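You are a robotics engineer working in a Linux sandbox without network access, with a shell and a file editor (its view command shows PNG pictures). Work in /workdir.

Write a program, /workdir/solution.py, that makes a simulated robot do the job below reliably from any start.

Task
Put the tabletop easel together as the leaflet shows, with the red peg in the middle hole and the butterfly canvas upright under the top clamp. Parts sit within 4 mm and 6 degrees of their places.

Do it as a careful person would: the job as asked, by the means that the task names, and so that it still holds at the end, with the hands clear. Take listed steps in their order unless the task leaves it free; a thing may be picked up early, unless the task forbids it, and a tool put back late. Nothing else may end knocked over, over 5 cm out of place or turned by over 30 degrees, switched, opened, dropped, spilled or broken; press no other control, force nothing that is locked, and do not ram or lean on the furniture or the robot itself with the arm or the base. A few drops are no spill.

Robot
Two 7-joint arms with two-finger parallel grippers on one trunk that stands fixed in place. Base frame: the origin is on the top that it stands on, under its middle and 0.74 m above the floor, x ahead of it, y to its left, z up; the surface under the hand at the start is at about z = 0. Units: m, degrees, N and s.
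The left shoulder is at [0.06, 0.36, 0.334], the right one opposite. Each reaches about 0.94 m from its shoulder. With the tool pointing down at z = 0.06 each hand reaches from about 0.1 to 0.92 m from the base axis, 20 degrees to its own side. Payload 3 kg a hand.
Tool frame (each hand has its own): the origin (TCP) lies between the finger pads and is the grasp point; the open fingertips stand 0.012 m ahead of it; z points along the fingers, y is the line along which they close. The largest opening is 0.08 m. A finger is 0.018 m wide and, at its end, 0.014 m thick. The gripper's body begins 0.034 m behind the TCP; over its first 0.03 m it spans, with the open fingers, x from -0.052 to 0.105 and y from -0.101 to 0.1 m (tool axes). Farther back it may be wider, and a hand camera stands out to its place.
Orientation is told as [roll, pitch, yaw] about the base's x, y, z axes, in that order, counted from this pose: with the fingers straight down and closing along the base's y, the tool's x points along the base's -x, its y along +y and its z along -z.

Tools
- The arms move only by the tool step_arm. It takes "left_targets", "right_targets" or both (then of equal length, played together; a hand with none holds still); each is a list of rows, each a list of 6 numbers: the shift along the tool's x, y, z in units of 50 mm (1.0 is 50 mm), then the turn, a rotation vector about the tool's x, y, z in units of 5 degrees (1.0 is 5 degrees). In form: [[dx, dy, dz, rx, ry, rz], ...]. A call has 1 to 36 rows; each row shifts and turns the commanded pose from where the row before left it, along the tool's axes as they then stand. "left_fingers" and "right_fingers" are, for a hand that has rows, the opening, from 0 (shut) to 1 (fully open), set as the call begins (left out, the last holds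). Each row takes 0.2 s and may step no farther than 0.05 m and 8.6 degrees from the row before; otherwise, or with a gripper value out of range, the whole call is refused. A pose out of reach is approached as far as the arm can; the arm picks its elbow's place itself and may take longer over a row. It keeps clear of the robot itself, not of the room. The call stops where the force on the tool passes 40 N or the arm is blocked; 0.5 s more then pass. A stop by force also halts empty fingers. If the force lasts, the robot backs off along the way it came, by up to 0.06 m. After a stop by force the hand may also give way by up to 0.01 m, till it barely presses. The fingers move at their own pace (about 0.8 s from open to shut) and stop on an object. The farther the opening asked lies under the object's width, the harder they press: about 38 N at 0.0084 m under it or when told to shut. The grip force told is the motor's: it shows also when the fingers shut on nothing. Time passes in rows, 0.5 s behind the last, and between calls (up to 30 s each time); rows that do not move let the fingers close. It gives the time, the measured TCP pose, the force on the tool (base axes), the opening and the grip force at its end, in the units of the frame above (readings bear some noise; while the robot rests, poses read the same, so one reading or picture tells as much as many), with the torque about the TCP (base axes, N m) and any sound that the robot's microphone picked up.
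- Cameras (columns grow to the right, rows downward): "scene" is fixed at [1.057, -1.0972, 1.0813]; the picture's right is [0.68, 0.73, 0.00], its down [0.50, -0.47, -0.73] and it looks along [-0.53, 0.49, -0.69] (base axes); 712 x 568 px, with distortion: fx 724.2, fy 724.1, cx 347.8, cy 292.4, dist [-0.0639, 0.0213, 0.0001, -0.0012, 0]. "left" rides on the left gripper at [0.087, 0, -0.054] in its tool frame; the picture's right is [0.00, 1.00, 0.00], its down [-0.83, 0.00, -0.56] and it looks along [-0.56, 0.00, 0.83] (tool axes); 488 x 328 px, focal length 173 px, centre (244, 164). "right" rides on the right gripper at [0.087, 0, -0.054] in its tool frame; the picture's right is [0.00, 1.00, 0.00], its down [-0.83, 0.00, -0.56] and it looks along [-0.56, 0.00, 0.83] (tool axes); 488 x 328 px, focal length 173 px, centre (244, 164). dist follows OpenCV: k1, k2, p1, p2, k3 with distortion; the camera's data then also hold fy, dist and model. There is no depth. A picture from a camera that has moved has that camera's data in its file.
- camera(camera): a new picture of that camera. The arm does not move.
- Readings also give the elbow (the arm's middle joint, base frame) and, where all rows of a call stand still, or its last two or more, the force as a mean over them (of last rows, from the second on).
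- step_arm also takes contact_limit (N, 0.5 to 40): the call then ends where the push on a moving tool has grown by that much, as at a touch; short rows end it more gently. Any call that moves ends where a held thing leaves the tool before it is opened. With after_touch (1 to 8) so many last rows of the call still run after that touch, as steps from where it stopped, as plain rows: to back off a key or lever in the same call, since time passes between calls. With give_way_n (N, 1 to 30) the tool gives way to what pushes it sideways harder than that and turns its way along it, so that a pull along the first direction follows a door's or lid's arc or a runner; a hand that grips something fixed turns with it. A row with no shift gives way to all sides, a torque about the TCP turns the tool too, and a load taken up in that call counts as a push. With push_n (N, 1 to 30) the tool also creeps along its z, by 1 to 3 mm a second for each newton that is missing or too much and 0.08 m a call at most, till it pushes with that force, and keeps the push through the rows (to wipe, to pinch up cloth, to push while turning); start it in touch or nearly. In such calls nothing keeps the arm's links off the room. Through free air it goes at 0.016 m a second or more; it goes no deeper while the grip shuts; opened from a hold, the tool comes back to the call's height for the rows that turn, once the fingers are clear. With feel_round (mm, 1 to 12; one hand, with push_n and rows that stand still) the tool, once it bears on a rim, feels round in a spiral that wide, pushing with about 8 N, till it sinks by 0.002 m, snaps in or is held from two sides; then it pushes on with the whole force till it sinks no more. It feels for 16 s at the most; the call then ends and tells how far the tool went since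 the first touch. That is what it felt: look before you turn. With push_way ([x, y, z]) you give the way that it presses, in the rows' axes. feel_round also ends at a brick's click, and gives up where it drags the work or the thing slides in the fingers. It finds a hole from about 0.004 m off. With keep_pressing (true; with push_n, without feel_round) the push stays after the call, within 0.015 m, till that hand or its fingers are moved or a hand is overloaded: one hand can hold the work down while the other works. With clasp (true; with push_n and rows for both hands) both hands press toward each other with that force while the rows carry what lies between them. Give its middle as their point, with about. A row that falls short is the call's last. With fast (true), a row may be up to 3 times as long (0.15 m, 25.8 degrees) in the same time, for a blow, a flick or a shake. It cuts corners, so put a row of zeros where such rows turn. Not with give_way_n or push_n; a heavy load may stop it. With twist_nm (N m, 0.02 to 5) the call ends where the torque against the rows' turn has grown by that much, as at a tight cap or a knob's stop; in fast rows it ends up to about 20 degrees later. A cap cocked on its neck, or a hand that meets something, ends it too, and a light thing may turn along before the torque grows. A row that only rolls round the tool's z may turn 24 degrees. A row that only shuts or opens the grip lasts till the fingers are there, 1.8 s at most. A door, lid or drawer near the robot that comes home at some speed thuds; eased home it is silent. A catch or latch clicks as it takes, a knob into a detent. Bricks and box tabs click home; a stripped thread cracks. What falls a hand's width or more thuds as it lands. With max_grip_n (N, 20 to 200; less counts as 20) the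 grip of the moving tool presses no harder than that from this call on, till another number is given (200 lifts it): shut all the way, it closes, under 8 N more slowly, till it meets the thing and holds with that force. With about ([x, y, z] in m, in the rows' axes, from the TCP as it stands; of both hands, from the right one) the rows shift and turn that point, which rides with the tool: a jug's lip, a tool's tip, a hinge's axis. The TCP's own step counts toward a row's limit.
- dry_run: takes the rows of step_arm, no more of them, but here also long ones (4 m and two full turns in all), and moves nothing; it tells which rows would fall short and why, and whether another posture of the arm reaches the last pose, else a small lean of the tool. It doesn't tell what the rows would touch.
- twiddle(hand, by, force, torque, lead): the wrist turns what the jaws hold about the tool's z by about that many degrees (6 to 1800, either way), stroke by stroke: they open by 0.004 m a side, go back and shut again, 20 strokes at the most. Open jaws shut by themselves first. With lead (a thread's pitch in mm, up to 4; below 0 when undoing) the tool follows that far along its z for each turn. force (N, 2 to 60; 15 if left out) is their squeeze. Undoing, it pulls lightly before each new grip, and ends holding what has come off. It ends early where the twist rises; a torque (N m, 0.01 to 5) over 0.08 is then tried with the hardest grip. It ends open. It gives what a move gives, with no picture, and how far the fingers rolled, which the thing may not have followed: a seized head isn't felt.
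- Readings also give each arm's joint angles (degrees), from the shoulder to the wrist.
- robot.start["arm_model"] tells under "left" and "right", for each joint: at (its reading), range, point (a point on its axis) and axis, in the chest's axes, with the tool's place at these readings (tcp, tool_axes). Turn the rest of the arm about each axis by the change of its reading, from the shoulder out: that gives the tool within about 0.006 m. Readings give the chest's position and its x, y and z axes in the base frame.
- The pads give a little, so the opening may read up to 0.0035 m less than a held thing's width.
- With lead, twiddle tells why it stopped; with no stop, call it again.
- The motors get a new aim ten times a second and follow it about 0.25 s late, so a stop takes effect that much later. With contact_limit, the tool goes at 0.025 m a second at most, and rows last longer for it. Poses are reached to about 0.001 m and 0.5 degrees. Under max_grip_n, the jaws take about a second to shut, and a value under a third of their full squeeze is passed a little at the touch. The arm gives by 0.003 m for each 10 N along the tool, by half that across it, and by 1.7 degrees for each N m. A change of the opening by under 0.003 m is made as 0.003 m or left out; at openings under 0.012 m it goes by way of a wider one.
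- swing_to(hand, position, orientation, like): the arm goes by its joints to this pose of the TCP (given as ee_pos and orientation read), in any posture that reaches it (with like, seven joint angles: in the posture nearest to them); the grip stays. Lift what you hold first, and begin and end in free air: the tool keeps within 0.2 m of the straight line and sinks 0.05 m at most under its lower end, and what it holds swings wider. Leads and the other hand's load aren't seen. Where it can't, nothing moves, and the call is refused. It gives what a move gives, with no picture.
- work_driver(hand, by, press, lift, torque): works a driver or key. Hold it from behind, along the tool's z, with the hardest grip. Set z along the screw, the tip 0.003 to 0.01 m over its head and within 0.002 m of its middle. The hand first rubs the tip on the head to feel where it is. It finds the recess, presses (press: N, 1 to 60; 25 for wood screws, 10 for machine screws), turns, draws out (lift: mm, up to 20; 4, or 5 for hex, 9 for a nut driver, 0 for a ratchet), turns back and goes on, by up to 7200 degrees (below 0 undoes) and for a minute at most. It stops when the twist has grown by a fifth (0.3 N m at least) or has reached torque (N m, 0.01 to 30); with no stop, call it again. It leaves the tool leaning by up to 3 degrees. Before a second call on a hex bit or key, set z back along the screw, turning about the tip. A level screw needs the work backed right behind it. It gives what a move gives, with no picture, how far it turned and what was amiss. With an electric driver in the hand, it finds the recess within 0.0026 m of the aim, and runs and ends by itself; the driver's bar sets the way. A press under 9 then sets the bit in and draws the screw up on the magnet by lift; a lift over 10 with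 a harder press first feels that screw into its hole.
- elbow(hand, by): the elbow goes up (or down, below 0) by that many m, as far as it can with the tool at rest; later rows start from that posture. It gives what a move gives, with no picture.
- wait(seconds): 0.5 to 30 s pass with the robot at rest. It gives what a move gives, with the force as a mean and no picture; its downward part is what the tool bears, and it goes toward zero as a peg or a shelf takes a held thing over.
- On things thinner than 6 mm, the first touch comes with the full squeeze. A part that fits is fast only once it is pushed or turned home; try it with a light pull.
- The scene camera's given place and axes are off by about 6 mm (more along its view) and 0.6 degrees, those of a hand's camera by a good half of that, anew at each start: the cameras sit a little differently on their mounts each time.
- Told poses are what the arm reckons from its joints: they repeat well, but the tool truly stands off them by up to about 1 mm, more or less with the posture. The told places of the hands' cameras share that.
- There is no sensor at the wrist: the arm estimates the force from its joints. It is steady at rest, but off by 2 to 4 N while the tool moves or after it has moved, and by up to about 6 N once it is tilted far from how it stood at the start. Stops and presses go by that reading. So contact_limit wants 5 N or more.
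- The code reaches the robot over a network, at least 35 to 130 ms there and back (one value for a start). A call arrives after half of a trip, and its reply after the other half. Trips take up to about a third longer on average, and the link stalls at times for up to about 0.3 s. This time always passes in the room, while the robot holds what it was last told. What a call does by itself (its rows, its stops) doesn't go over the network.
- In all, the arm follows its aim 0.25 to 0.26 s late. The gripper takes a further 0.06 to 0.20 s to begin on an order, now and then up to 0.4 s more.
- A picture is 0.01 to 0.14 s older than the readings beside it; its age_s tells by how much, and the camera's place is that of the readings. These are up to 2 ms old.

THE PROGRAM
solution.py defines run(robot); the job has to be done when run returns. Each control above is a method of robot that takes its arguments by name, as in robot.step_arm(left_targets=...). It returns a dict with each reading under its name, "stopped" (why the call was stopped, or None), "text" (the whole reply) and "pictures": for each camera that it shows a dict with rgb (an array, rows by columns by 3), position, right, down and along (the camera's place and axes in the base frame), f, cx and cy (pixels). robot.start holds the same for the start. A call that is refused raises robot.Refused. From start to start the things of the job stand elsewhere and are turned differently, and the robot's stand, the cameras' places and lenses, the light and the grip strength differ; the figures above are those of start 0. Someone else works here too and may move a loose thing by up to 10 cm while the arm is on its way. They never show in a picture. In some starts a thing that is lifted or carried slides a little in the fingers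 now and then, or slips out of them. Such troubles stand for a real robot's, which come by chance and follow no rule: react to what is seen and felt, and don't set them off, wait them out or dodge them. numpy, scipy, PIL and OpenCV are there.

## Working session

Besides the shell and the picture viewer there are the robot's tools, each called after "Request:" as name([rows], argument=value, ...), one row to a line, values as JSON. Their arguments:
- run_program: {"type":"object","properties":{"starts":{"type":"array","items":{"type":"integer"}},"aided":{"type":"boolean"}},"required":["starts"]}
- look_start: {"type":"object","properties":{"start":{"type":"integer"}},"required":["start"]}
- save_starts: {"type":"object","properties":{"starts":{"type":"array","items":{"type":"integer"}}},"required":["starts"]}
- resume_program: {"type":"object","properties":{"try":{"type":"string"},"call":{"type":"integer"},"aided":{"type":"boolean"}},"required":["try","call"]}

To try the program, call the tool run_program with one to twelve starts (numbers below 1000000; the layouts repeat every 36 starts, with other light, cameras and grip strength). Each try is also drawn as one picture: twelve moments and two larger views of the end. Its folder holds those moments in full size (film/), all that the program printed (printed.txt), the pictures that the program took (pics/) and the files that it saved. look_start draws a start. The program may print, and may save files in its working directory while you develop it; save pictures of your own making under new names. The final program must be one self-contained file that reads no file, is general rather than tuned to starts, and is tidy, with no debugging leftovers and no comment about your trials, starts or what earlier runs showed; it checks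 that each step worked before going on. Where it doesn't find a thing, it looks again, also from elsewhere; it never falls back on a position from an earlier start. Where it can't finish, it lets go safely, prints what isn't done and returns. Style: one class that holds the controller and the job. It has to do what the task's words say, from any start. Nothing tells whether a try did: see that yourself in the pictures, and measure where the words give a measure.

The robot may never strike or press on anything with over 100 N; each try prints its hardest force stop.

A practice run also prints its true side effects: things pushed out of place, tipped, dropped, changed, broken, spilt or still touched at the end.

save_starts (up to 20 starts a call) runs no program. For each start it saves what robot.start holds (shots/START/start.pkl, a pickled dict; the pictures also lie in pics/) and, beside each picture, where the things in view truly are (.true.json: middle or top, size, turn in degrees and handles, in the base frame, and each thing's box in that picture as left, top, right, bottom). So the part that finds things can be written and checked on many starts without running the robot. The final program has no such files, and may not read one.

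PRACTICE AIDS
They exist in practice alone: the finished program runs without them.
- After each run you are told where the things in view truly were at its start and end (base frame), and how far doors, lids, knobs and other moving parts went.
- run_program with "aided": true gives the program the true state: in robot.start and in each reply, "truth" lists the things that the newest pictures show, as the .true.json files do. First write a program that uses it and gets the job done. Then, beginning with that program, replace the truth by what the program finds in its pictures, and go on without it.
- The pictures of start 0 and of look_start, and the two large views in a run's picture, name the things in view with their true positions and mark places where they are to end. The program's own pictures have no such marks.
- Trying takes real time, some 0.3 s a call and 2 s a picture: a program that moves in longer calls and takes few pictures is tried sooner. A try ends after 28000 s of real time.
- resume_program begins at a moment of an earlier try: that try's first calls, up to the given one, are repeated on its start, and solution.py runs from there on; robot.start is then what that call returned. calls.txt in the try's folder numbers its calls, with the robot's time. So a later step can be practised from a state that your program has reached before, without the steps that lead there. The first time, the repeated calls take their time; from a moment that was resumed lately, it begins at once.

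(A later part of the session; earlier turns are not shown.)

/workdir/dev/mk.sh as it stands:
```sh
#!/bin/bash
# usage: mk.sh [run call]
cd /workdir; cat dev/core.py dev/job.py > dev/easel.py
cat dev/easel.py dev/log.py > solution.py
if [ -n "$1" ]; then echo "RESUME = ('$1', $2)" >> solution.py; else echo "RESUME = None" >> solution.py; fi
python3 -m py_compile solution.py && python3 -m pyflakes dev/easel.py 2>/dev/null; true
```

```bash
cd /workdir; cat dev/job.py
```

```text
    # ---- Keeping track

    def find(self, name, near, rise=0):
        """Looks for a part from above, round a place and then over the whole table, and takes a closer look at it."""
        def round_about(x, y, height):
            return [((max(x, 200 + height / 3) - height / 8, y - side * height / 3, height), side * 65, 15) for side in (-1, 1)]

        self.jaws(80)
        views = []
        for outlooks in (round_about(min(near[0], 480), near[1], 330), OUTLOOKS[3:], OUTLOOKS[:3]):
            views += self.look_round(outlooks, rise)
            if views and self.search(views, name, self.falls(name), give=5):
                x, y, z = apply(self.poses[name], MIDDLES[name])
                views += self.look_round(round_about(x, y, 200 + z), rise)
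                if self.search(views, name, self.falls(name), (x - 40, x + 40, y - 40, y + 40), 5):
                    return
        raise LookupError(f'the {name} is not to be found')

    def find_easel(self):
        """Looks for the foot from over the mast's height; what is built on it goes with it."""
        foot = self.poses['foot']
        self.find('foot', foot[:3, 3], 130)
        self.poses.update({part: self.poses['foot'] @ inv(foot) @ self.poses[part] for part in self.built[1:]})
        self.easel_lost = False

    def measure_load(self, view):
        """Measures how the held part sits in the fingers, where it may have slid or swung."""
        name, load = self.held, {self.held: self.tool @ self.in_hand}
        slack = (0.8, 1.5, 1.5, 0.2, 0.7, 0.2) if name == 'peg' else (1, 1, 1, 0.5, 1, 0.5)
        poses, support = self.fit([view], [(load, self.tool, slack)], (4, 3, 2.5, 2, 1.5, 1.5))
        # The peg's head hides its shaft, so a peg that has slid cannot be measured anew.
        if name != 'peg':
            downs = -self.pickup[0][2, :3], -self.tool[2, :3]
            slides = [0 * Z, -5 * downs[0]] + [far * down for far in (5, 10) for down in downs]
            shifts = [(x, 0, z, 0, pitch, 0) for x, _, z in slides for pitch in (0, -6, 6, -13, 13)]
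            slid, better = self.refit([view], load, self.tool, (4, 1, 4, 1, 6, 1), shifts)
            self.probe(f'load {support:.2f} {better:.2f}')
            if better > support + 0.08:
                poses, support = slid, better
        self.probe(f'slid {untwist(inv(self.tool) @ poses[name] @ inv(self.in_hand))} {support:.2f}')
        if support < SEEN:
            raise RuntimeError(f'the {name} has shifted in the fingers')
        self.poses.update(poses)
        self.in_hand = inv(self.tool) @ poses[name]

    def measure_easel(self, view):
        """Measures where the easel stands and how its mast leans, and tells whether it is still about there."""
        foot, slack = self.poses['foot'], (4, 4, 0.5, 0.1, 0.1, 2)
        level = move(*foot[:2, 3]) @ turn('z', np.degrees(np.arctan2(foot[1, 0], foot[0, 0])))
        easel = {part: level @ inv(foot) @ self.poses[part] for part in self.built}
        poses, support = self.fit([view], [(easel, level, slack)])
        if support < 0.6 or self.misses:
            shifts = [(x, y, 0, 0, 0, yaw) for x in (0, -7, 7) for y in (0, -7, 7, 14) for yaw in (0, -4, 4)]
            shifted, better = self.refit([view], easel, level, slack, shifts)
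            if better > support + 0.06:
                poses, support = shifted, better
        self.easel_lost = support < SEEN + 0.07
        if not self.easel_lost:
            self.poses.update(poses)
            if 'mast' in easel:
                upper, socket = {part: poses[part] for part in self.built[1:]}, poses['foot'] @ SOCKET @ move(z=-20)
                self.poses.update(self.fit([view], [(upper, socket, (0.1, 0.1, 0.1, 1, 1, 1))])[0])
        return not self.easel_lost

    def measure_part(self, view, name):
        """Looks for a part at its place: its pose, whether it is seen, and its error as a share of what is allowed."""
        host, place = PLACES[name]
        goal = self.poses[host] @ place
        slack = {'mast': (0.3, 0.3, 0.5, 1, 1, 1), 'peg': (0.5, 3, 0.5, 1, 0.1, 1),
                 'canvas': (4, 2, 0.5, 1, 0.3, 1.5)}.get(name, (0.5, 0.5, 2, 1, 1, 1))
        poses, support = self.fit([view], [({name: goal}, goal, slack)])
        off = inv(goal) @ poses[name]
        error = max(norm(apply(off, MIDDLES[name]) - MIDDLES[name]) / 4, norm(untwist(off)[3:]) / 6)
        self.probe(f'misplacement {name} {error:.2f} {support:.2f}')
        return poses[name], support > SEEN, error

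    def front_views(self):
        """Views of the whole easel from in front of it, taken one by one as they are wanted."""
        for side in (-110, 0):
            x, y, _ = self.poses['foot'][:3, :3] @ (side, -230, 0)
            yield from self.look_round([(self.poses['foot'][:3, 3] + (x, y, 330), np.degrees(np.arctan2(-y, -x)), -15)])

    # ---- The job

    def pick_up(self, name):
        """Takes a part so that it can go into its place. If it lies badly for that, it is set down better first."""
        for _ in range(5):
            if name not in self.poses:
                self.find(name, self.tool[:3, 3])
            plan = self.plan_grasp(name, self.grips(name), self.plan_placing)
            if plan:
                return self.take(name, *plan)
            plan = self.plan_grasp(name, self.holds(name), self.plan_parking)
            if not plan:
                break
            self.take(name, *plan)
            self.park(name)
        raise RuntimeError(f'the {name} lies where it cannot be gripped')

    def park(self, name):
        cost, tool, posture = self.plan_parking(name, inv(self.in_hand), self.held_width)
        if np.isinf(cost):
            return self.put_back()
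        self.travel(move(z=25) @ tool, posture)
        self.set_down(35)
        del self.poses[name]

    def take(self, name, grip, width, opening, posture):
        """Grips a part and lifts it, looking again on the way down in case it has been moved."""
        self.jaws(opening)
        self.travel(move(z=HOVER) @ self.poses[name] @ grip, posture)
        views, group = [], self.lying(name, self.poses[name], 2)
        for rise in (25, 0, None):
            views.append(self.look())
            poses = self.fit(views, [group], (6, 4, 2.5, 1.5, 1.5))[0]
            shift = norm(apply(poses[name], MIDDLES[name]) - apply(self.poses[name], MIDDLES[name]))
            if self.fit(views[-1:], [(poses, group[1], [0.2] * 6)], (1.5,))[1] < 0.3 or shift > (4 if views[1:] else 8):
                raise RuntimeError(f'the {name} is not where it was')
            self.poses.update(poses)
            if rise is not None and self.slide(move(z=rise) @ self.poses[name] @ grip, 4, touch=7):
                raise RuntimeError(f'the fingers met something on their way to the {name}')
        self.pickup = self.aim, posture, self.poses[name]
        off = untwist(inv(self.poses[name] @ grip) @ self.tool) * (1, 0, 1, 0, 1, 0)
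        self.close_on(name, width, inv(grip @ twist(off)))
        if self.slide(move(z=20 if name == 'foot' else HOVER) @ self.aim, 10):
            raise RuntimeError(f'the {name} does not come free')

    def close_on(self, name, width, in_hand):
        self.jaws(0)
        if not -4.5 < self.opening - width < 2.5:
            raise RuntimeError(f'the fingers did not close on the {name}')
        self.held, self.held_width, self.in_hand = name, self.opening, in_hand

    def let_go(self, retreat):
        self.held = None
        self.jaws(self.opening + 14)
        self.slide(retreat, 10)

    def withdraw(self):
        """Opens the empty hand and raises it away from whatever it may touch."""
        self.let_go(move(z=np.clip(250 - self.aim[2, 3], 0, HOVER)) @ self.aim)

    def set_down(self, depth):
        """Lowers the hand by so much or until its load bears, and lets go."""
        goal = move(z=-depth) @ self.aim
        if self.slide(goal, 2, touch=5):
            self.slide(goal, 2, touch=8)
        self.let_go(move(z=HOVER) @ self.aim)

    def put_back(self):
        name, (tool, posture, pose) = self.held, self.pickup
        self.travel(move(z=HOVER) @ tool, posture)
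        self.slide(move(z=20) @ tool, 4, touch=8)
        self.set_down(self.aim[2, 3] - tool[2, 3] + 1)
        self.poses[name] = pose

    def carry(self, pose, step, touch=None, about=(0, 0, 0)):
        """Moves the held part to a pose, and tells whether it was stopped."""
        return self.slide(pose @ inv(self.in_hand), step, touch, apply(self.in_hand, about))

    def held_point(self, frame, point=(0, 0, 0)):
        """Where a point of the held part is in a frame."""
        return apply(inv(frame) @ self.tool @ self.in_hand, point)

    def lower(self, goal, stages, seat=3.5):
        """Lowers the held part along its axis, each stage to a height over the goal, and tells how high it ends.

        A touch within the seat ends it. Higher up a light touch may be only friction, so it tries again a little harder.
        """
        for height, step in stages:
            for touch in (5, 7, 10):
                stopped = self.carry(goal @ move(z=height), step, touch)
                self.probe(f'lower {height} {self.held_point(goal)} {stopped}')
                if not stopped or self.held_point(goal)[2] < seat:
                    break
            if stopped:
                break
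        return self.held_point(goal)[2]

    def tip_in(self, goal, lean):
        """Sets the leaning mast's low corner into the socket, draws it into the socket's corner and rights it there."""
        corner, inset = (*lean * CORNER, 0), (5, 7.5, 3)[self.misses % 3]
        self.carry(self.leaning(goal, lean, LEAN, inset, 10), 1.5, 5)
        depth = SOCKET_DEPTH - self.held_point(goal, corner)[2] - 0.3
        self.probe(f'depth {depth:.1f}')
        self.carry(self.leaning(goal, lean, LEAN, inset - 9, depth), 1.5)
        self.carry(self.leaning(goal, lean, 0, inset - 9, depth), 8, about=corner)
        height = SOCKET_DEPTH - depth - 10
        return (self.lower(self.leaning(goal, lean, 0, inset - 8, SOCKET_DEPTH), [(height, 1.5)]) < height + 3
                and abs(self.lower(self.leaning(goal, lean, 0, inset - 6.5, SOCKET_DEPTH), [(8, 4), (-9, 1.5)], 6)) < 6)

    def plug_in(self, goal):
        """Pushes the peg in. The easel gives way to a peg that misses the hole, so it has to be seen to stay put."""
        mast = self.poses['mast']
        self.poses.update(self.fit([self.look()], [({'mast': mast}, goal, (1, 0.1, 1.5, 0.1, 0.1, 0.1))], (2.5, 2, 1.5, 1.5))[0])
        spiral = 0.5 * np.sqrt(self.misses) * np.exp(2.4j * self.misses)
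        goal = self.poses['mast'] @ move(spiral.imag, 0, -spiral.real) @ inv(mast) @ goal
        easel = {part: self.poses[part] for part in self.built}
        self.carry(goal @ move(y=-25), 4)
        for short in (13, 1):
            self.carry(goal @ move(y=-short), 1.5)
            poses, support = self.fit([self.look()], [(easel, goal, (1.5, 1.5, 1.5, 1, 1, 1))], (4, 2.5, 1.5))
            tip = self.held_point(poses['mast'] @ PLACES['peg'][1], (0, 20, 0))
            self.probe(f'tip {tip} {support:.2f}')
            if support < 0.42 or tip[1] < 20 - short - 3:
                return False
        return True

    def bring(self, name):
        """Carries the held part into sight of its place and measures both: the goal, the lean and the entry."""
        cost, index, posture = self.plan_placing(name, inv(self.in_hand), self.held_width)
        if np.isinf(cost):
            raise RuntimeError(f'the {name} cannot reach its place as it is held')
        self.travel(self.approach(name, *self.goals(name)[index][1:], inv(self.in_hand))[0] @ inv(self.in_hand), posture)
        if self.built:
            view = self.look()
            self.measure_load(view)
            if not self.measure_easel(view):
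                raise RuntimeError('the easel is not where it was')
        _, goal, lean = self.goals(name)[index]
        return goal, lean, self.approach(name, goal, lean, inv(self.in_hand))[1]

    def stand_foot(self):
        """Stands the foot where the arm can reach all round it."""
        goal = self.bring('foot')[0]
        self.lower(goal, [(-4, 1.5)])
        self.poses['foot'] = goal
        self.let_go(self.aim @ move(z=-HOVER))
        poses, support = self.fit([self.look()], [({'foot': goal}, goal, (3, 3, 0.5, 0.2, 0.2, 2))])
        if support < SEEN:
            raise RuntimeError('the foot does not stand where it was put')
        self.poses.update(poses)

    def put(self, name):
        """Brings the held part to its place. It lets go only once the part is felt or seen to be home."""
        goal, lean, entry = self.bring(name)
        if self.carry(entry, 10, 8):
            raise RuntimeError(f'the {name} met something on its way')
        if name == 'mast':
            seated = self.tip_in(goal, lean)
        elif name == 'peg':
            seated = self.plug_in(goal)
        else:
            stages = [] if name == 'canvas' else [((inv(goal) @ entry)[2, 3] - 12, 1.5), (5, 5)]
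            seated = abs(self.lower(goal, stages + [(-8, 1.5)])) < 4.5
        if not (seated and self.release(name, goal)):
            axis = -goal[:3, 1] if name == 'peg' else goal[:3, 2]
            self.slide(move(*axis * (axis @ (entry - self.tool @ self.in_hand)[:3, 3] + 5)) @ self.aim, 4)
            raise RuntimeError(f'the {name} did not go into its place')

    def release(self, name, goal):
        """Lets go and looks whether the part sits in its place. If it sits badly, it takes hold of it again."""
        host, place = PLACES[name]
        tool, posture, width, spin = self.aim, self.joints, self.held_width, inv(self.poses[host] @ place) @ goal
        self.poses[name] = goal
        self.let_go(tool @ move(z=-HOVER))
        for view in itertools.chain([self.look()], self.front_views()):
            self.measure_easel(view)
            pose, seen, error = self.measure_part(view, name)
            if seen and error < 0.8:
                self.poses[name] = pose if name in ('mast', 'canvas') else self.poses[host] @ place
                return True
        if not seen:
            raise RuntimeError(f'the {name} did not stay in its place')
        self.travel(tool @ move(z=-HOVER), posture)
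        self.slide(tool, 4, touch=7)
        self.close_on(name, width, inv(self.tool) @ pose @ spin)
        return False

    def build(self, name):
        """Does one step of the leaflet, making good whatever goes wrong on the way."""
        self.misses = self.fumbles = 0
        for _ in range(TRIES):
            try:
                if self.held and self.misses % 2 == 0:
                    self.put_back()
                if not self.held:
                    if self.fumbles:
                        self.withdraw()
                    if self.easel_lost:
                        self.find_easel()
                    self.pick_up(name)
                if name == 'foot':
                    self.stand_foot()
                else:
                    self.put(name)
                self.built.append(name)
                return
            except RuntimeError as trouble:
                print(f'Setback: {trouble}.')
                self.probe('entry')
                if self.held:
                    self.misses += 1
                else:
                    self.fumbles += 1
                    self.poses.pop(name, None)
        raise RuntimeError(f'the {name} would not go into its place')

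    def inspect(self):
        """Steps back and looks at the finished easel: the parts that are not seen to be in their places."""
        doubtful = STEPS[1:]
        for view in self.front_views():
            self.measure_easel(view)
            verdicts = {name: self.measure_part(view, name) for name in doubtful}
            doubtful = [name for name, (_, seen, error) in verdicts.items() if not seen or error > 1]
            if not doubtful:
                break
        return doubtful

    def probe(self, text):
        pass

    def prepare(self):
        self.swing('left', move(550, 170, 550) @ DOWN, (22, 0, 0, 85, 0, 95, 22))
        if not any(self.survey(rise) for rise in (0, 40, 80)):
            raise LookupError('the board and the foot are not to be found')

    def give_up(self):
        """Puts down what the hand holds, where it came from or else straight below, and takes the hand away."""
        for way in (self.put_back, lambda: self.set_down(self.tool[2, 3])):
            with contextlib.suppress(RuntimeError):
                if self.held:
                    way()
        with contextlib.suppress(RuntimeError):
            self.withdraw()

    def run(self):
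        try:
            self.prepare()
            for name in STEPS[len(self.built):]:
                self.build(name)
        except (RuntimeError, LookupError) as trouble:
            self.give_up()
            print(f'Stopped: {trouble}. Not in place: {", ".join(STEPS[len(self.built):])}.')
            return
        doubtful = self.inspect()
        print(f'Put together, but not seen to be in place: {", ".join(doubtful)}.' if doubtful else 'The easel is put together.')


def run(robot):
    Easel(robot).run()
```

```bash
cd /workdir; cat dev/log.py; cat dev/dry.py; cat dev/t4.py; cat dev/n.sh dev/tr.sh; ls runs
```

```text
import pickle, time, traceback, sys, copy
np.set_printoptions(suppress=True, linewidth=200, precision=1)
STATE = ('poses', 'built', 'held', 'in_hand', 'held_width', 'mount', 'aim', 'pickup', 'misses', 'fumbles', 'easel_lost')
class Proxy:
    def __init__(s, robot, start): s._r, s.start, s.n, s.last = robot, start, 0, start
    def __getattr__(s, k):
        f = getattr(s._r, k)
        if k == 'Refused': return f
        def g(**a):
            s.n += 1; s.last = f(**a); return s.last
        return g
class Logged(Easel):
    def __init__(s, robot):
        s.L = []; s.notes = []; s.snaps = {}; s.reply = robot.start; s.stage = 'start'; s.t0 = time.process_time()
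        super().__init__(robot)
    def note(s, *a):
        s.notes.append(f'[{s.robot.n} {s.stage}] ' + ' '.join(map(str, a)))
    def read(s, reply):
        s.reply = reply; super().read(reply)
        if reply.get('stopped'): s.note('STOP', reply['stopped'][:75].replace('stopped in ', '').replace('(right hand)', ''), reply['right_wrist_force'], 'w', round(s.opening, 1), reply['right_finger_force'], 'at', s.tool[:3, 3].round(), 't', reply['clock'])
        t = reply.get('text', '')
        for line in t.split('\n'):
            if 'sound' in line.lower() or 'heard' in line.lower(): s.note('SOUND', line)
    def look(s):
        v = super().look(); got = s.robot.last
        v['id'] = len(s.L)
        s.L.append(dict(pic=got['pictures']['right'], truth=got.get('truth'), stage=s.stage, tool=s.tool, opening=s.opening, mount=s.mount, before=dict(s.poses), held=s.held, in_hand=s.in_hand, built=list(s.built), call=s.robot.n,
                        read={k: x for k, x in s.reply.items() if k not in ('pictures', 'arm_model', 'truth')}))
        return v
    def fit(s, views, groups, *a, **k):
        poses, sup = super().fit(views, groups, *a, **k)
        if s.stage != 'survey' and not s.stage.startswith('search') and not s.stage.startswith('measure_load') and not s.quiet:
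            s.L[views[-1]['id']].setdefault('after', {}).update(poses)
            s.note('fit v', [v['id'] for v in views], f'{sup:.2f}', *['+'.join(g[0]) + f' {untwist(inv(g[1]) @ poses[n] @ inv(g[0][n]) @ g[1])}' for g in groups for n in list(g[0])[:1]])
        return poses, sup
    quiet = False
    def refit(s, views, members, frame, *a, **k):
        s.quiet = True; poses, sup = super().refit(views, members, frame, *a, **k); s.quiet = False; n = list(members)[0]
        if not s.stage.startswith('measure_load'):
            s.L[views[-1]['id']].setdefault('after', {}).update(poses)
            s.note('refit v', [v['id'] for v in views], f'{sup:.2f}', '+'.join(members), untwist(inv(frame) @ poses[n] @ inv(members[n]) @ frame))
        return poses, sup
    def slide(s, goal, *a, **k):
        r = super().slide(goal, *a, **k)
        s.note('slide', 'err', untwist(inv(s.aim) @ s.tool), 'F', s.reply['right_wrist_force'], 'w', round(s.opening, 1), 'q', s.joints.round().astype(int), 'STOPPED' if r else '')
        return r
    def swing(s, hand, pose, posture):
        super().swing(hand, pose, posture)
        if hand == 'right' and np.abs(s.joints - posture).max() > 15: s.note('swing off', np.round(posture), s.joints.round())
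    def probe(s, text):
        s.note('PROBE', text)
        if text == 'entry': s.look()
    def plan_grasp(s, name, *a):
        t = time.process_time(); r = super().plan_grasp(name, *a); s.note('grip', a[1].__name__, *([untwist(r[0]).round(), r[1], r[2], r[3].round()] if r else []), round(time.process_time() - t)); return r
    def rel(s):
        return {n: untwist(inv(s.poses[h] @ P) @ s.poses[n]) for n, (h, P) in PLACES.items() if n in s.built and n in s.poses and h in s.poses}
def _wrap(m):
    def f(s, *a, **k):
        old, s.stage = s.stage, m + (' ' + a[0] if a and isinstance(a[0], str) else '')
        if m in ('pick_up', 'put', 'find', 'inspect', 'stand_foot'):
            s.snaps[s.robot.n] = copy.deepcopy({k: getattr(s, k) for k in STATE if hasattr(s, k)}); s.note('BEGIN')
        try: return getattr(Easel, m)(s, *a, **k)
        except (RuntimeError, LookupError) as e:
            if not hasattr(e, 'seen'): e.seen = 1; s.note('TROUBLE', e)
            raise
        finally:
            if m == 'measure_load' and s.held: s.L[-1].setdefault('after', {})[s.held] = s.poses[s.held]
            if m == 'survey': s.note('mount', untwist(s.mount).round(2))
            s.stage = old
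    if hasattr(Easel, m): setattr(Logged, m, f)
for _m in ('survey', 'find', 'search', 'take', 'put', 'measure_load', 'release', 'inspect', 'stand_foot', 'put_back', 'pick_up', 'park'): _wrap(_m)
def run(robot):
    if RESUME:
        D = pickle.load(open(f'/workdir/runs/{RESUME[0]}/log.pkl', 'rb'))
        E = Logged(Proxy(robot, D['start'])); E.robot.n = RESUME[1]
        E.read(robot.start); E.__dict__.update(D['snaps'][RESUME[1]]); E.prepare = lambda: None
    else:
        E = Logged(Proxy(robot, robot.start))
    try: E.run()
    except Exception: print(traceback.format_exc()[-600:])
    finally:
        pickle.dump(dict(L=E.L, poses=E.poses, mount=E.mount, snaps=E.snaps, start=E.robot.start), open('log.pkl', 'wb'))
        open('notes.txt', 'w').write('\n'.join(E.notes) + '\n')
        print('built', len(E.built), 'cpu', round(time.process_time() - E.t0))
"""Dry run of the whole job with a kinematic stand-in: catches coding slips only."""
from show import *
D=pickle.load(open('runs/020_start52/log.pkl','rb')); R=Fake(D['start'],D['L'][:6]); E=Easel(R); R.E=E
E.travel=lambda *a,**k:None; E.survey(0); del E.travel
last=dict(E.look.__func__(type('o',(),dict(robot=Fake(D['start'],D['L'][:1]),fingers=E.fingers,opening=80,tool=E.tool))) if 0 else {})
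def swing(h,pose,q):
    if h=='right': E.tool=E.aim=pose; E.joints=np.array(q)
def slide(goal,step=20,touch=None,about=0):
    if touch and E.held in ('mast','ledge','canvas','clamp') and E.built:
        g=E.goals(E.held)[0][1]; h=(inv(g)@goal@E.in_hand)[2,3]
        if -12<h<-3: goal=move(*-h*g[:3,2])@goal; E.tool=E.aim=goal; return True
    E.joints=E.inverse(goal,E.joints[None])[0][0]; E.tool=E.aim=goal
plan=E.plan_grasp
def pg(n,*a):
    t=time.time(); r=plan(n,*a); print(n,a[1].__name__,r and untwist(r[0]).round(),round(time.time()-t,1))
    if r: E.w=r[1]
    return r
def jaws(o): E.opening=o or E.w
E.swing,E.slide,E.plan_grasp,E.jaws,E.prepare=swing,slide,pg,jaws,lambda:None
E.look=lambda:{}; E.fit=lambda v,g,*a,**k:({n:p for x in g for n,p in x[0].items()},0.7)
E.run()
P0=D['snaps'][min(D['snaps'])]['poses']; E.built=E.built[:3]; E.poses.pop('canvas'); E.poses.pop('clamp'); E.poses.pop('ledge')
def find(n,near):
    T=E.aim@E.in_hand; up=T[2,:3]; print('  landed up',up.round(1)); k=np.argmax([r[2,:3]@up for r in E.falls(n)]); r=E.falls(n)[k]; M=T@inv(r)
    if n=='peg': r=E.falls(n)[int(abs(up[1])>.7)]; M=turn('z',np.degrees(np.arctan2(T[1,1],T[0,1]))-90)
    E.poses[n]=move(*apply(T,MIDDLES[n])[:2])@turn('z',np.degrees(np.arctan2(M[1,0],M[0,0])))@r
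E.find=find; rng=np.random.default_rng(1)
for n in sys.argv[1:]:
  for k,r in enumerate(E.falls(n)):
    print('--',n,FALLS[n][k]); E.held=None; E.poses[n]=move(330,-500)@turn('z',rng.uniform(0,360))@r
    try: E.pick_up(n)
    except RuntimeError as e: print(e)
  E.poses.pop(n,None)
from show import *
import glob
def resurvey(D):
    R=Fake(D['start'],(D.get('shots') or D['L'])[:6]); E=Easel(R); R.E=E; E.travel=lambda *a,**k:None; E.probe=lambda t:print(t,end=' '); E.survey(0); del E.travel
    return E,sum([x['truth'] or [] for x in (D.get('shots') or D['L'])[:6]],[])
if __name__=='__main__':
    for p in sys.argv[1:]:
        t=time.time(); E,truth=resurvey(pickle.load(open(p,'rb')))
        print(p[9:16],round(time.time()-t,1),*[f'{n[:3]}{err(n,T,truth).round().astype(int) if np.isfinite(err(n,T,truth)).all() else ""}' for n,T in E.poses.items()])
#!/bin/bash
# n.sh run pattern [count]
grep -E "$2" runs/$1/notes.txt | sed -E 's/ +/ /g; s/\[ /[/g; s/the force on the tool changed by as much as//; s/ q \[.*\]//; s/PROBE //' | cut -c1-130 | head -${3:-40}
#!/bin/bash
# brief: troubles, stops and checks
for r in "$@"; do echo "== $r"; grep -E "TROUBLE|SOUND|misplacement" runs/$r/notes.txt | sed -E 's/PROBE misplacement/mis/; s/ +/ /g' | tr '\n' ' ' | cut -c1-900; echo; done
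003_start20
004_start20
005_start27
006_start32
007_start36
007_start37
007_start38
007_start39
007_start40
007_start41
007_start42
007_start43
007_start44
007_start45
007_start46
007_start47
008_start37
009_start37
010_start38
011_start38
012_start38
012_start39
013_start39
014_start39
015_start40
015_start41
015_start42
015_start43
016_start40
017_start42
018_start40
018_start41
018_start44
018_start45
019_start40
020_start48
020_start49
020_start50
020_start51
020_start52
020_start53
020_start54
020_start55
020_start56
020_start57
020_start58
020_start59
021_start40
022_start48
022_start49
022_start50
022_start51
022_start54
022_start56
023_start48
023_start49
023_start50
023_start51
023_start54
023_start56
024_start56
025_start56
```

```bash
cd /workdir; dev/mk.sh; cat dev/show.py; timeout 500 python3 dev/t4.py runs/023_start*/log.pkl
```

```text
from off import *
from mont import mont
def load(run):
    D=pickle.load(open(f'runs/{run}/log.pkl','rb')); R=Fake(D['start']); E=Easel(R); R.E=E
    def view(i):
        x=D['L'][i]; R.shots=[x]; E.mount=x['mount'] if x['stage']!='survey' else D['mount']; E.poses=dict(x['before']); E.held=x['held']; E.in_hand=x['in_hand']; E.built=list(x['built'])
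        v=E.look(); v['rgb']=x['pic']['rgb']; return v
    return D,E,view
def draw(E,v,poses,scale=2):
    im=cv2.resize(v['rgb'],None,fx=scale,fy=scale,interpolation=cv2.INTER_CUBIC)
    if not poses: return im
    boxes=np.concatenate([T@SHAPES[n] for n,T in poses.items()])
    for n,T in poses.items():
        e=E.visible(v,n,T,boxes)
        if len(e):
            for u,w in np.round((E.project(v,apply(T,e[:,0]))[0]+.5)*scale-.5).astype(int): im[w:w+1+(scale>2),u:u+2]=(0,0,255)
    return im
if __name__=='__main__':
    D,E,view=load(sys.argv[1]); ims=[]; sc=float(sys.argv[4]); crop=eval(sys.argv[5]) if len(sys.argv)>5 else None
    for i in eval(sys.argv[2]):
        v=view(i); x=D['L'][i]; P={**x['before'],**({x['held']:x['tool']@x['in_hand']} if x['held'] else {}),**x.get('after',{})}; P.pop('leaflet',None)
        im=draw(E,v,P,sc)
        if crop: im=im[int(crop[2]*sc):int(crop[3]*sc),int(crop[0]*sc):int(crop[1]*sc)]
        im=np.ascontiguousarray(im); cv2.putText(im,f"{i} {x['stage']}",(4,16),0,.55,(255,0,0),2); ims.append(im)
    mont(ims,'v/m.png',int(sys.argv[3]),1)
found 0.69 found 0.76 found 0.75 found 0.76 found 0.66 survey 0.73 start48 9.9 boa[0 0 1 0] foo[ 0 -1 -1  0] lea[-4 -8  0  0] can[1 0 0 0] mas[0 1 0 0] led[0 0 0 0] cla[ 1  1  1 -1] peg[ 0  0  1 -2]
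found 0.76 found 0.86 found 0.83 found 0.80 found 0.67 survey 0.77 start49 9.8 boa[ 1 -1  1  0] foo[0 0 0 0] lea[-1  8  0  0] can[ 0  0 -1  0] mas[1 0 0 0] led[1 0 1 0] cla[0 1 0 0] peg[ 0  0  1 -2]
found 0.69 found 0.84 found 0.81 found 0.75 found 0.68 survey 0.74 start50 9.7 boa[1 0 0 0] foo[0 0 0 0] lea[-4 -4  0  0] can[ 0  0 -1  0] mas[ 0  0 -1  0] led[0 0 0 0] cla[1 0 0 0] peg[ 1  1  0 -2]
found 0.74 found 0.78 found 0.68 found 0.72 found 0.75 survey 0.70 start51 9.8 boa[-1  0  1  0] foo[-1  0 -1  0] lea[ 0 -8  0  0] can[-1  0 -1  0] mas[-1  0  0  0] led[0 1 0 1] cla[-1  0  0  0] peg[-1  0  0  0]
found 0.80 found 0.86 found 0.86 found 0.83 found 0.73 survey 0.79 start54 9.6 boa[ 0  0 -1  0] foo[ 0  0 -1  0] lea[ 0 -2  0  0] can[ 0  0 -1  0] mas[ 0  0 -1  0] led[ 0  0 -1  0] cla[0 0 0 0] peg[ 0  1 -1 -3]
found 0.65 found 0.78 found 0.79 found 0.71 found 0.68 survey 0.72 start56 9.2 boa[ 0 -1 -1  0] foo[ 0 -2  0  0] lea[-2  0  0  0] can[0 1 0 0] mas[ 0 -1 -1  0] led[1 0 0 0] cla[ 1  0 -1  0] peg[ 1  0 -1 -4]
```

```bash
cd /workdir; timeout 500 python3 dev/dry.py peg mast canvas 2>&1 | tail -50
```

```text
foot plan_placing [   0.   25.   50.   -2. -167.   18.] 0.3
mast plan_placing [  0.   2. 276. 105. 105. -36.] 0.4
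peg plan_placing [   0.  -16.    8. -116.  116.   21.] 1.0
ledge plan_placing [  62.  -20.   17.   -0. -135.   -0.] 0.1
canvas plan_placing [  47.    0.  113.   -0. -138.   -0.] 0.4
clamp plan_placing [   0.  -20.   17. -109. -109.  -31.] 2.1
The easel is put together.
-- peg (0, 0)
peg plan_placing [   0.  -16.    8. -113.  113.   25.] 1.0
-- peg (90, 0)
peg plan_placing () 0.0
peg plan_parking [  6.   0.   0.  87. -25. -25.] 1.8
  landed up [1.  0.1 0. ]
peg plan_placing [   0.  -16.    8. -116.  116.   21.] 1.2
-- mast (90, 0)
mast plan_placing () 0.1
mast plan_parking [  0.  11. 190.  69. -69.  69.] 1.1
  landed up [0. 1. 0.]
mast plan_placing [  0.   8. 276. 105. 105. -36.] 0.4
-- mast (0, 90)
mast plan_placing [ -2.   0. 276.   0. 142.   0.] 1.7
-- canvas (0, 0)
Traceback (most recent call last):
  File "/workdir/dev/dry.py", line 31, in <module>
    try: E.pick_up(n)
         ~~~~~~~~~^^^
  File "/workdir/dev/easel.py", line 849, in pick_up
    plan = self.plan_grasp(name, self.grips(name), self.plan_placing)
  File "/workdir/dev/dry.py", line 15, in pg
    t=time.time(); r=plan(n,*a); print(n,a[1].__name__,r and untwist(r[0]).round(),round(time.time()-t,1))
                     ~~~~^^^^^^
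  File "/workdir/dev/easel.py", line 756, in plan_grasp
    cost += strain + plan_next(name, grip, width)[0]
                     ~~~~~~~~~^^^^^^^^^^^^^^^^^^^
  File "/workdir/dev/easel.py", line 713, in plan_placing
    for index, (cost, goal, lean) in enumerate(self.goals(name)):
                                               ~~~~~~~~~~^^^^^^
  File "/workdir/dev/easel.py", line 672, in goals
    goal = self.poses[host] @ place
           ~~~~~~~~~~^^^^^^
KeyError: 'ledge'
```

Request:
run_program(starts=[60,61,62,63,64,65,66,67,68,69,70,71], aided=true)

```text
start 60: the program ran to its end; ended at 455 s after 323 calls; force stops 0; side effects: none; picture: runs/026_start60/film.png
truly, at the start (base frame, m): easel foot middle [0.312, -0.623, 0.035], turned -151.0 degrees; easel mast middle [0.32, -0.224, 0.021], turned 162.0 degrees; ledge peg middle [0.423, -0.131, 0.015], turned 72.0 degrees; canvas ledge middle [0.371, -0.324, 0.019], turned 72.0 degrees; butterfly canvas middle [0.277, -0.146, 0.071], turned 72.0 degrees; top clamp middle [0.436, -0.193, 0.018], turned 145.0 degrees; easel parts board middle [0.335, -0.228, 0.01], turned 72.0 degrees
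truly, at the end (base frame, m): easel foot middle [0.375, -0.689, 0.035], turned -170.0 degrees; easel mast middle [0.384, -0.74, 0.169], turned -170.0 degrees; ledge peg middle [0.423, -0.131, 0.015], turned 72.0 degrees; canvas ledge middle [0.371, -0.324, 0.019], turned 72.0 degrees; butterfly canvas middle [0.277, -0.146, 0.071], turned 72.0 degrees; top clamp middle [0.436, -0.193, 0.018], turned 145.0 degrees; easel parts board middle [0.335, -0.228, 0.01], turned 72.0 degrees
Setback: the peg lies where it cannot be gripped.
Setback: the peg lies where it cannot be gripped.
Setback: the peg lies where it cannot be gripped.
Setback: the peg lies where it cannot be gripped.
Setback: the peg lies where it cannot be gripped.
Setback: the peg lies where it cannot be gripped.
Setback: the peg lies where it cannot be gripped.
Setback: the peg lies where it cannot be gripped.
Setback: the peg lies where it cannot be gripped.
Setback: the peg lies where it cannot be gripped.
Setback: the peg lies where it cannot be gripped.
Setback: the peg lies where it cannot be gripped.
Setback: the peg lies where it cannot be gripped.
Setback: the peg lies where it cannot be gripped.
Stopped: the peg would not go into its place. Not in place: peg, ledge, canvas, clamp.
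built 2 cpu 44

start 61: the program ran to its end; ended at 387 s after 244 calls; force stops 0; side effects: none; picture: runs/026_start61/film.png
truly, at the start (base frame, m): easel foot middle [0.3, -0.604, 0.035], turned 104.0 degrees; easel mast middle [0.34, -0.236, 0.021], turned -175.0 degrees; ledge peg middle [0.399, -0.11, 0.015], turned 95.0 degrees; canvas ledge middle [0.45, -0.34, 0.019], turned 131.0 degrees; butterfly canvas middle [0.271, -0.182, 0.071], turned 95.0 degrees; top clamp middle [0.412, -0.178, 0.02], turned 95.0 degrees; easel parts board middle [0.355, -0.235, 0.01], turned 95.0 degrees
truly, at the end (base frame, m): easel foot middle [0.392, -0.698, 0.035], turned -169.0 degrees; easel mast middle [0.403, -0.749, 0.169], turned -169.0 degrees; ledge peg middle [0.399, -0.729, 0.114], turned -154.0 degrees; canvas ledge middle [0.399, -0.733, 0.135], turned -169.0 degrees; butterfly canvas middle [0.402, -0.74, 0.205], turned -169.0 degrees; top clamp middle [0.406, -0.763, 0.272], turned -168.0 degrees; easel parts board middle [0.355, -0.235, 0.01], turned 95.0 degrees
Setback: the peg did not go into its place.
Setback: the canvas slipped out of the fingers.
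Setback: the clamp slipped out of the fingers.
The easel is put together.
built 6 cpu 45

start 62: the program ran to its end; ended at 336 s after 209 calls; force stops 0; side effects: none; picture: runs/026_start62/film.png
truly, at the start (base frame, m): easel foot middle [0.347, -0.625, 0.035], turned 141.0 degrees; easel mast middle [0.33, -0.249, 0.021], turned -179.0 degrees; ledge peg middle [0.396, -0.128, 0.015], turned 91.0 degrees; canvas ledge middle [0.449, -0.346, 0.019], turned -109.0 degrees; butterfly canvas middle [0.264, -0.191, 0.071], turned 91.0 degrees; top clamp middle [0.405, -0.196, 0.02], turned 91.0 degrees; easel parts board middle [0.345, -0.249, 0.01], turned 91.0 degrees
truly, at the end (base frame, m): easel foot middle [0.389, -0.704, 0.035], turned -170.0 degrees; easel mast middle [0.398, -0.755, 0.169], turned -170.0 degrees; ledge peg middle [0.395, -0.735, 0.114], turned -155.0 degrees; canvas ledge middle [0.396, -0.738, 0.135], turned -170.0 degrees; butterfly canvas middle [0.396, -0.746, 0.205], turned -170.0 degrees; top clamp middle [0.401, -0.77, 0.272], turned -170.0 degrees; easel parts board middle [0.345, -0.249, 0.01], turned 91.0 degrees
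Setback: the peg did not go into its place.
Setback: the peg did not go into its place.
The easel is put together.
built 6 cpu 32

start 63: the program ran to its end; ended at 323 s after 187 calls; force stops 0; side effects: none; picture: runs/026_start63/film.png
truly, at the start (base frame, m): easel foot middle [0.347, -0.568, 0.035], turned -73.0 degrees; easel mast middle [0.308, -0.233, 0.021], turned 179.0 degrees; ledge peg middle [0.38, -0.114, 0.015], turned 89.0 degrees; canvas ledge middle [0.386, -0.314, 0.019], turned 89.0 degrees; butterfly canvas middle [0.245, -0.171, 0.071], turned 89.0 degrees; top clamp middle [0.386, -0.182, 0.02], turned 89.0 degrees; easel parts board middle [0.323, -0.233, 0.01], turned 89.0 degrees
truly, at the end (base frame, m): easel foot middle [0.364, -0.691, 0.035], turned -170.0 degrees; easel mast middle [0.374, -0.742, 0.169], turned -170.0 degrees; ledge peg middle [0.37, -0.722, 0.114], turned -154.0 degrees; canvas ledge middle [0.371, -0.726, 0.135], turned -170.0 degrees; butterfly canvas middle [0.371, -0.733, 0.205], turned -169.0 degrees; top clamp middle [0.376, -0.756, 0.272], turned -170.0 degrees; easel parts board middle [0.323, -0.233, 0.01], turned 89.0 degrees; easel leaflet middle [0.044, -0.696, 0.133], turned 105.0 degrees
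Setback: the mast did not go into its place.
Setback: the ledge did not go into its place.
The easel is put together.
built 6 cpu 25

start 64: the program ran to its end; ended at 284 s after 179 calls; force stops 0; side effects: none; picture: runs/026_start64/film.png
truly, at the start (base frame, m): easel foot middle [0.347, -0.495, 0.035], turned -65.0 degrees; easel mast middle [0.263, -0.176, 0.021], turned 179.0 degrees; ledge peg middle [0.335, -0.058, 0.015], turned 89.0 degrees; canvas ledge middle [0.365, -0.215, 0.019], turned -43.0 degrees; butterfly canvas middle [0.199, -0.114, 0.071], turned 89.0 degrees; top clamp middle [0.198, -0.233, 0.015], turned 110.0 degrees; easel parts board middle [0.278, -0.176, 0.01], turned 89.0 degrees
truly, at the end (base frame, m): easel foot middle [0.32, -0.689, 0.035], turned -170.0 degrees; easel mast middle [0.329, -0.74, 0.169], turned -170.0 degrees; ledge peg middle [0.325, -0.72, 0.114], turned -154.0 degrees; canvas ledge middle [0.326, -0.723, 0.135], turned -170.0 degrees; butterfly canvas middle [0.328, -0.731, 0.205], turned -170.0 degrees; top clamp middle [0.332, -0.754, 0.272], turned -169.0 degrees; easel leaflet middle [0.04, -0.717, 0.133], turned 99.0 degrees
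Setback: the mast did not go into its place.
The easel is put together.
built 6 cpu 20

start 65: the program ran to its end; ended at 286 s after 183 calls; force stops 0; side effects: none; picture: runs/026_start65/film.png
truly, at the start (base frame, m): easel foot middle [0.27, -0.538, 0.035], turned -120.0 degrees; easel mast middle [0.297, -0.171, 0.021], turned -168.0 degrees; ledge peg middle [0.34, -0.039, 0.015], turned 102.0 degrees; canvas ledge middle [0.419, -0.31, 0.019], turned -52.0 degrees; butterfly canvas middle [0.221, -0.125, 0.071], turned 102.0 degrees; top clamp middle [0.373, -0.133, 0.019], turned 26.0 degrees; easel parts board middle [0.311, -0.168, 0.01], turned 102.0 degrees; easel leaflet middle [0.0, -0.676, 0.133], turned 89.0 degrees
truly, at the end (base frame, m): easel foot middle [0.352, -0.689, 0.035], turned -170.0 degrees; easel mast middle [0.361, -0.74, 0.169], turned -170.0 degrees; ledge peg middle [0.358, -0.72, 0.114], turned -155.0 degrees; canvas ledge middle [0.358, -0.723, 0.135], turned -170.0 degrees; butterfly canvas middle [0.361, -0.731, 0.205], turned -170.0 degrees; top clamp middle [0.364, -0.754, 0.272], turned -170.0 degrees
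Setback: the foot is not where it was.
The easel is put together.
built 6 cpu 26

start 66: the program ran to its end; ended at 388 s after 224 calls; force stops 0; side effects: none; picture: runs/026_start66/film.png
truly, at the start (base frame, m): easel foot middle [0.298, -0.575, 0.035], turned -30.0 degrees; easel mast middle [0.335, -0.253, 0.021], turned -178.0 degrees; ledge peg middle [0.399, -0.131, 0.015], turned 92.0 degrees; canvas ledge middle [0.449, -0.39, 0.019], turned 179.0 degrees; butterfly canvas middle [0.268, -0.196, 0.071], turned 92.0 degrees; top clamp middle [0.409, -0.198, 0.02], turned 92.0 degrees; easel parts board middle [0.35, -0.253, 0.01], turned 92.0 degrees
truly, at the end (base frame, m): easel foot middle [0.39, -0.689, 0.035], turned -170.0 degrees; easel mast middle [0.399, -0.74, 0.169], turned -170.0 degrees; ledge peg middle [0.395, -0.721, 0.114], turned -155.0 degrees; canvas ledge middle [0.396, -0.724, 0.135], turned -170.0 degrees; butterfly canvas middle [0.397, -0.731, 0.205], turned -169.0 degrees; top clamp middle [0.401, -0.755, 0.272], turned -170.0 degrees; easel parts board middle [0.35, -0.253, 0.01], turned 92.0 degrees
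Setback: the foot is not where it was.
Setback: the ledge did not go into its place.
Setback: the ledge did not go into its place.
The easel is put together.
built 6 cpu 35

start 67: the program ran to its end; ended at 271 s after 166 calls; force stops 0; side effects: none; picture: runs/026_start67/film.png
truly, at the start (base frame, m): easel foot middle [0.315, -0.546, 0.035], turned 43.0 degrees; easel mast middle [0.282, -0.192, 0.021], turned 173.0 degrees; ledge peg middle [0.365, -0.081, 0.015], turned 83.0 degrees; canvas ledge middle [0.399, -0.257, 0.018], turned 0.0 degrees; butterfly canvas middle [0.225, -0.124, 0.071], turned 83.0 degrees; top clamp middle [0.358, -0.157, 0.02], turned -38.0 degrees; easel parts board middle [0.297, -0.193, 0.01], turned 83.0 degrees
truly, at the end (base frame, m): easel foot middle [0.337, -0.692, 0.035], turned -170.0 degrees; easel mast middle [0.346, -0.743, 0.169], turned -170.0 degrees; ledge peg middle [0.343, -0.723, 0.114], turned -155.0 degrees; canvas ledge middle [0.343, -0.727, 0.135], turned -170.0 degrees; butterfly canvas middle [0.343, -0.734, 0.205], turned -169.0 degrees; top clamp middle [0.349, -0.757, 0.272], turned -171.0 degrees; easel leaflet middle [0.009, -0.672, 0.133], turned 85.0 degrees
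The easel is put together.
built 6 cpu 29

start 68: the program ran to its end; ended at 275 s after 177 calls; force stops 0; side effects: none; picture: runs/026_start68/film.png
truly, at the start (base frame, m): easel foot middle [0.36, -0.633, 0.035], turned -35.0 degrees; easel mast middle [0.312, -0.208, 0.021], turned 175.0 degrees; ledge peg middle [0.391, -0.095, 0.015], turned 85.0 degrees; canvas ledge middle [0.384, -0.295, 0.019], turned 85.0 degrees; butterfly canvas middle [0.253, -0.143, 0.071], turned 85.0 degrees; top clamp middle [0.393, -0.163, 0.02], turned 85.0 degrees; easel parts board middle [0.327, -0.21, 0.01], turned 85.0 degrees
truly, at the end (base frame, m): easel foot middle [0.369, -0.689, 0.035], turned -170.0 degrees; easel mast middle [0.379, -0.74, 0.169], turned -170.0 degrees; ledge peg middle [0.375, -0.72, 0.114], turned -155.0 degrees; canvas ledge middle [0.376, -0.724, 0.135], turned -170.0 degrees; butterfly canvas middle [0.377, -0.731, 0.205], turned -169.0 degrees; top clamp middle [0.382, -0.754, 0.272], turned -169.0 degrees
Setback: the mast did not go into its place.
The easel is put together.
built 6 cpu 21

start 69: the program ran to its end; ended at 340 s after 204 calls; force stops 0; side effects: none; picture: runs/026_start69/film.png
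truly, at the start (base frame, m): easel foot middle [0.337, -0.609, 0.035], turned 103.0 degrees; easel mast middle [0.336, -0.205, 0.021], turned 174.0 degrees; ledge peg middle [0.417, -0.093, 0.015], turned 84.0 degrees; canvas ledge middle [0.462, -0.29, 0.017], turned -147.0 degrees; butterfly canvas middle [0.278, -0.139, 0.071], turned 84.0 degrees; top clamp middle [0.418, -0.162, 0.02], turned 84.0 degrees; easel parts board middle [0.351, -0.207, 0.01], turned 84.0 degrees; easel leaflet middle [0.079, -0.724, 0.133], turned 91.0 degrees
truly, at the end (base frame, m): easel foot middle [0.392, -0.69, 0.035], turned -170.0 degrees; easel mast middle [0.401, -0.741, 0.169], turned -170.0 degrees; ledge peg middle [0.397, -0.722, 0.114], turned -155.0 degrees; canvas ledge middle [0.398, -0.725, 0.135], turned -170.0 degrees; butterfly canvas middle [0.399, -0.732, 0.205], turned -170.0 degrees; top clamp middle [0.403, -0.755, 0.272], turned -169.0 degrees; easel leaflet middle [0.079, -0.724, 0.133], turned 91.0 degrees
Setback: the ledge did not go into its place.
Setback: the canvas slipped out of the fingers.
The easel is put together.
built 6 cpu 31

start 70: the program ran to its end; ended at 249 s after 160 calls; force stops 0; side effects: none; picture: runs/026_start70/film.png
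truly, at the start (base frame, m): easel foot middle [0.316, -0.604, 0.035], turned 116.0 degrees; easel mast middle [0.318, -0.252, 0.021], turned -178.0 degrees; ledge peg middle [0.382, -0.129, 0.015], turned 92.0 degrees; canvas ledge middle [0.401, -0.329, 0.019], turned 92.0 degrees; butterfly canvas middle [0.251, -0.195, 0.071], turned 92.0 degrees; top clamp middle [0.392, -0.197, 0.02], turned 92.0 degrees; easel parts board middle [0.333, -0.252, 0.01], turned 92.0 degrees; easel leaflet middle [0.054, -0.722, 0.133], turned 95.0 degrees
truly, at the end (base frame, m): easel foot middle [0.373, -0.69, 0.035], turned -170.0 degrees; easel mast middle [0.383, -0.741, 0.169], turned -170.0 degrees; ledge peg middle [0.379, -0.722, 0.114], turned -154.0 degrees; canvas ledge middle [0.38, -0.725, 0.135], turned -170.0 degrees; butterfly canvas middle [0.522, -0.521, 0.009], turned -140.0 degrees; top clamp middle [0.392, -0.197, 0.02], turned 92.0 degrees; easel parts board middle [0.333, -0.252, 0.01], turned 92.0 degrees; easel leaflet middle [0.054, -0.722, 0.133], turned 95.0 degrees
Setback: the canvas slipped out of the fingers.
Stopped: the canvas is not to be found. Not in place: canvas, clamp.
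built 4 cpu 30

start 71: the program ran to its end; ended at 309 s after 196 calls; force stops 0; side effects: none; picture: runs/026_start71/film.png
truly, at the start (base frame, m): easel foot middle [0.309, -0.63, 0.035], turned 58.0 degrees; easel mast middle [0.32, -0.245, 0.021], turned 173.0 degrees; ledge peg middle [0.403, -0.134, 0.015], turned 83.0 degrees; canvas ledge middle [0.435, -0.307, 0.019], turned 5.0 degrees; butterfly canvas middle [0.263, -0.178, 0.071], turned 83.0 degrees; top clamp middle [0.439, -0.205, 0.018], turned 53.0 degrees; easel parts board middle [0.335, -0.247, 0.01], turned 83.0 degrees
truly, at the end (base frame, m): easel foot middle [0.378, -0.692, 0.035], turned -170.0 degrees; easel mast middle [0.387, -0.743, 0.169], turned -170.0 degrees; ledge peg middle [0.383, -0.724, 0.114], turned -155.0 degrees; canvas ledge middle [0.383, -0.727, 0.135], turned -170.0 degrees; butterfly canvas middle [0.385, -0.735, 0.205], turned -170.0 degrees; top clamp middle [0.39, -0.758, 0.272], turned -170.0 degrees; easel parts board middle [0.335, -0.247, 0.01], turned 83.0 degrees
Setback: the ledge slipped out of the fingers.
The easel is put together.
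built 6 cpu 25
```

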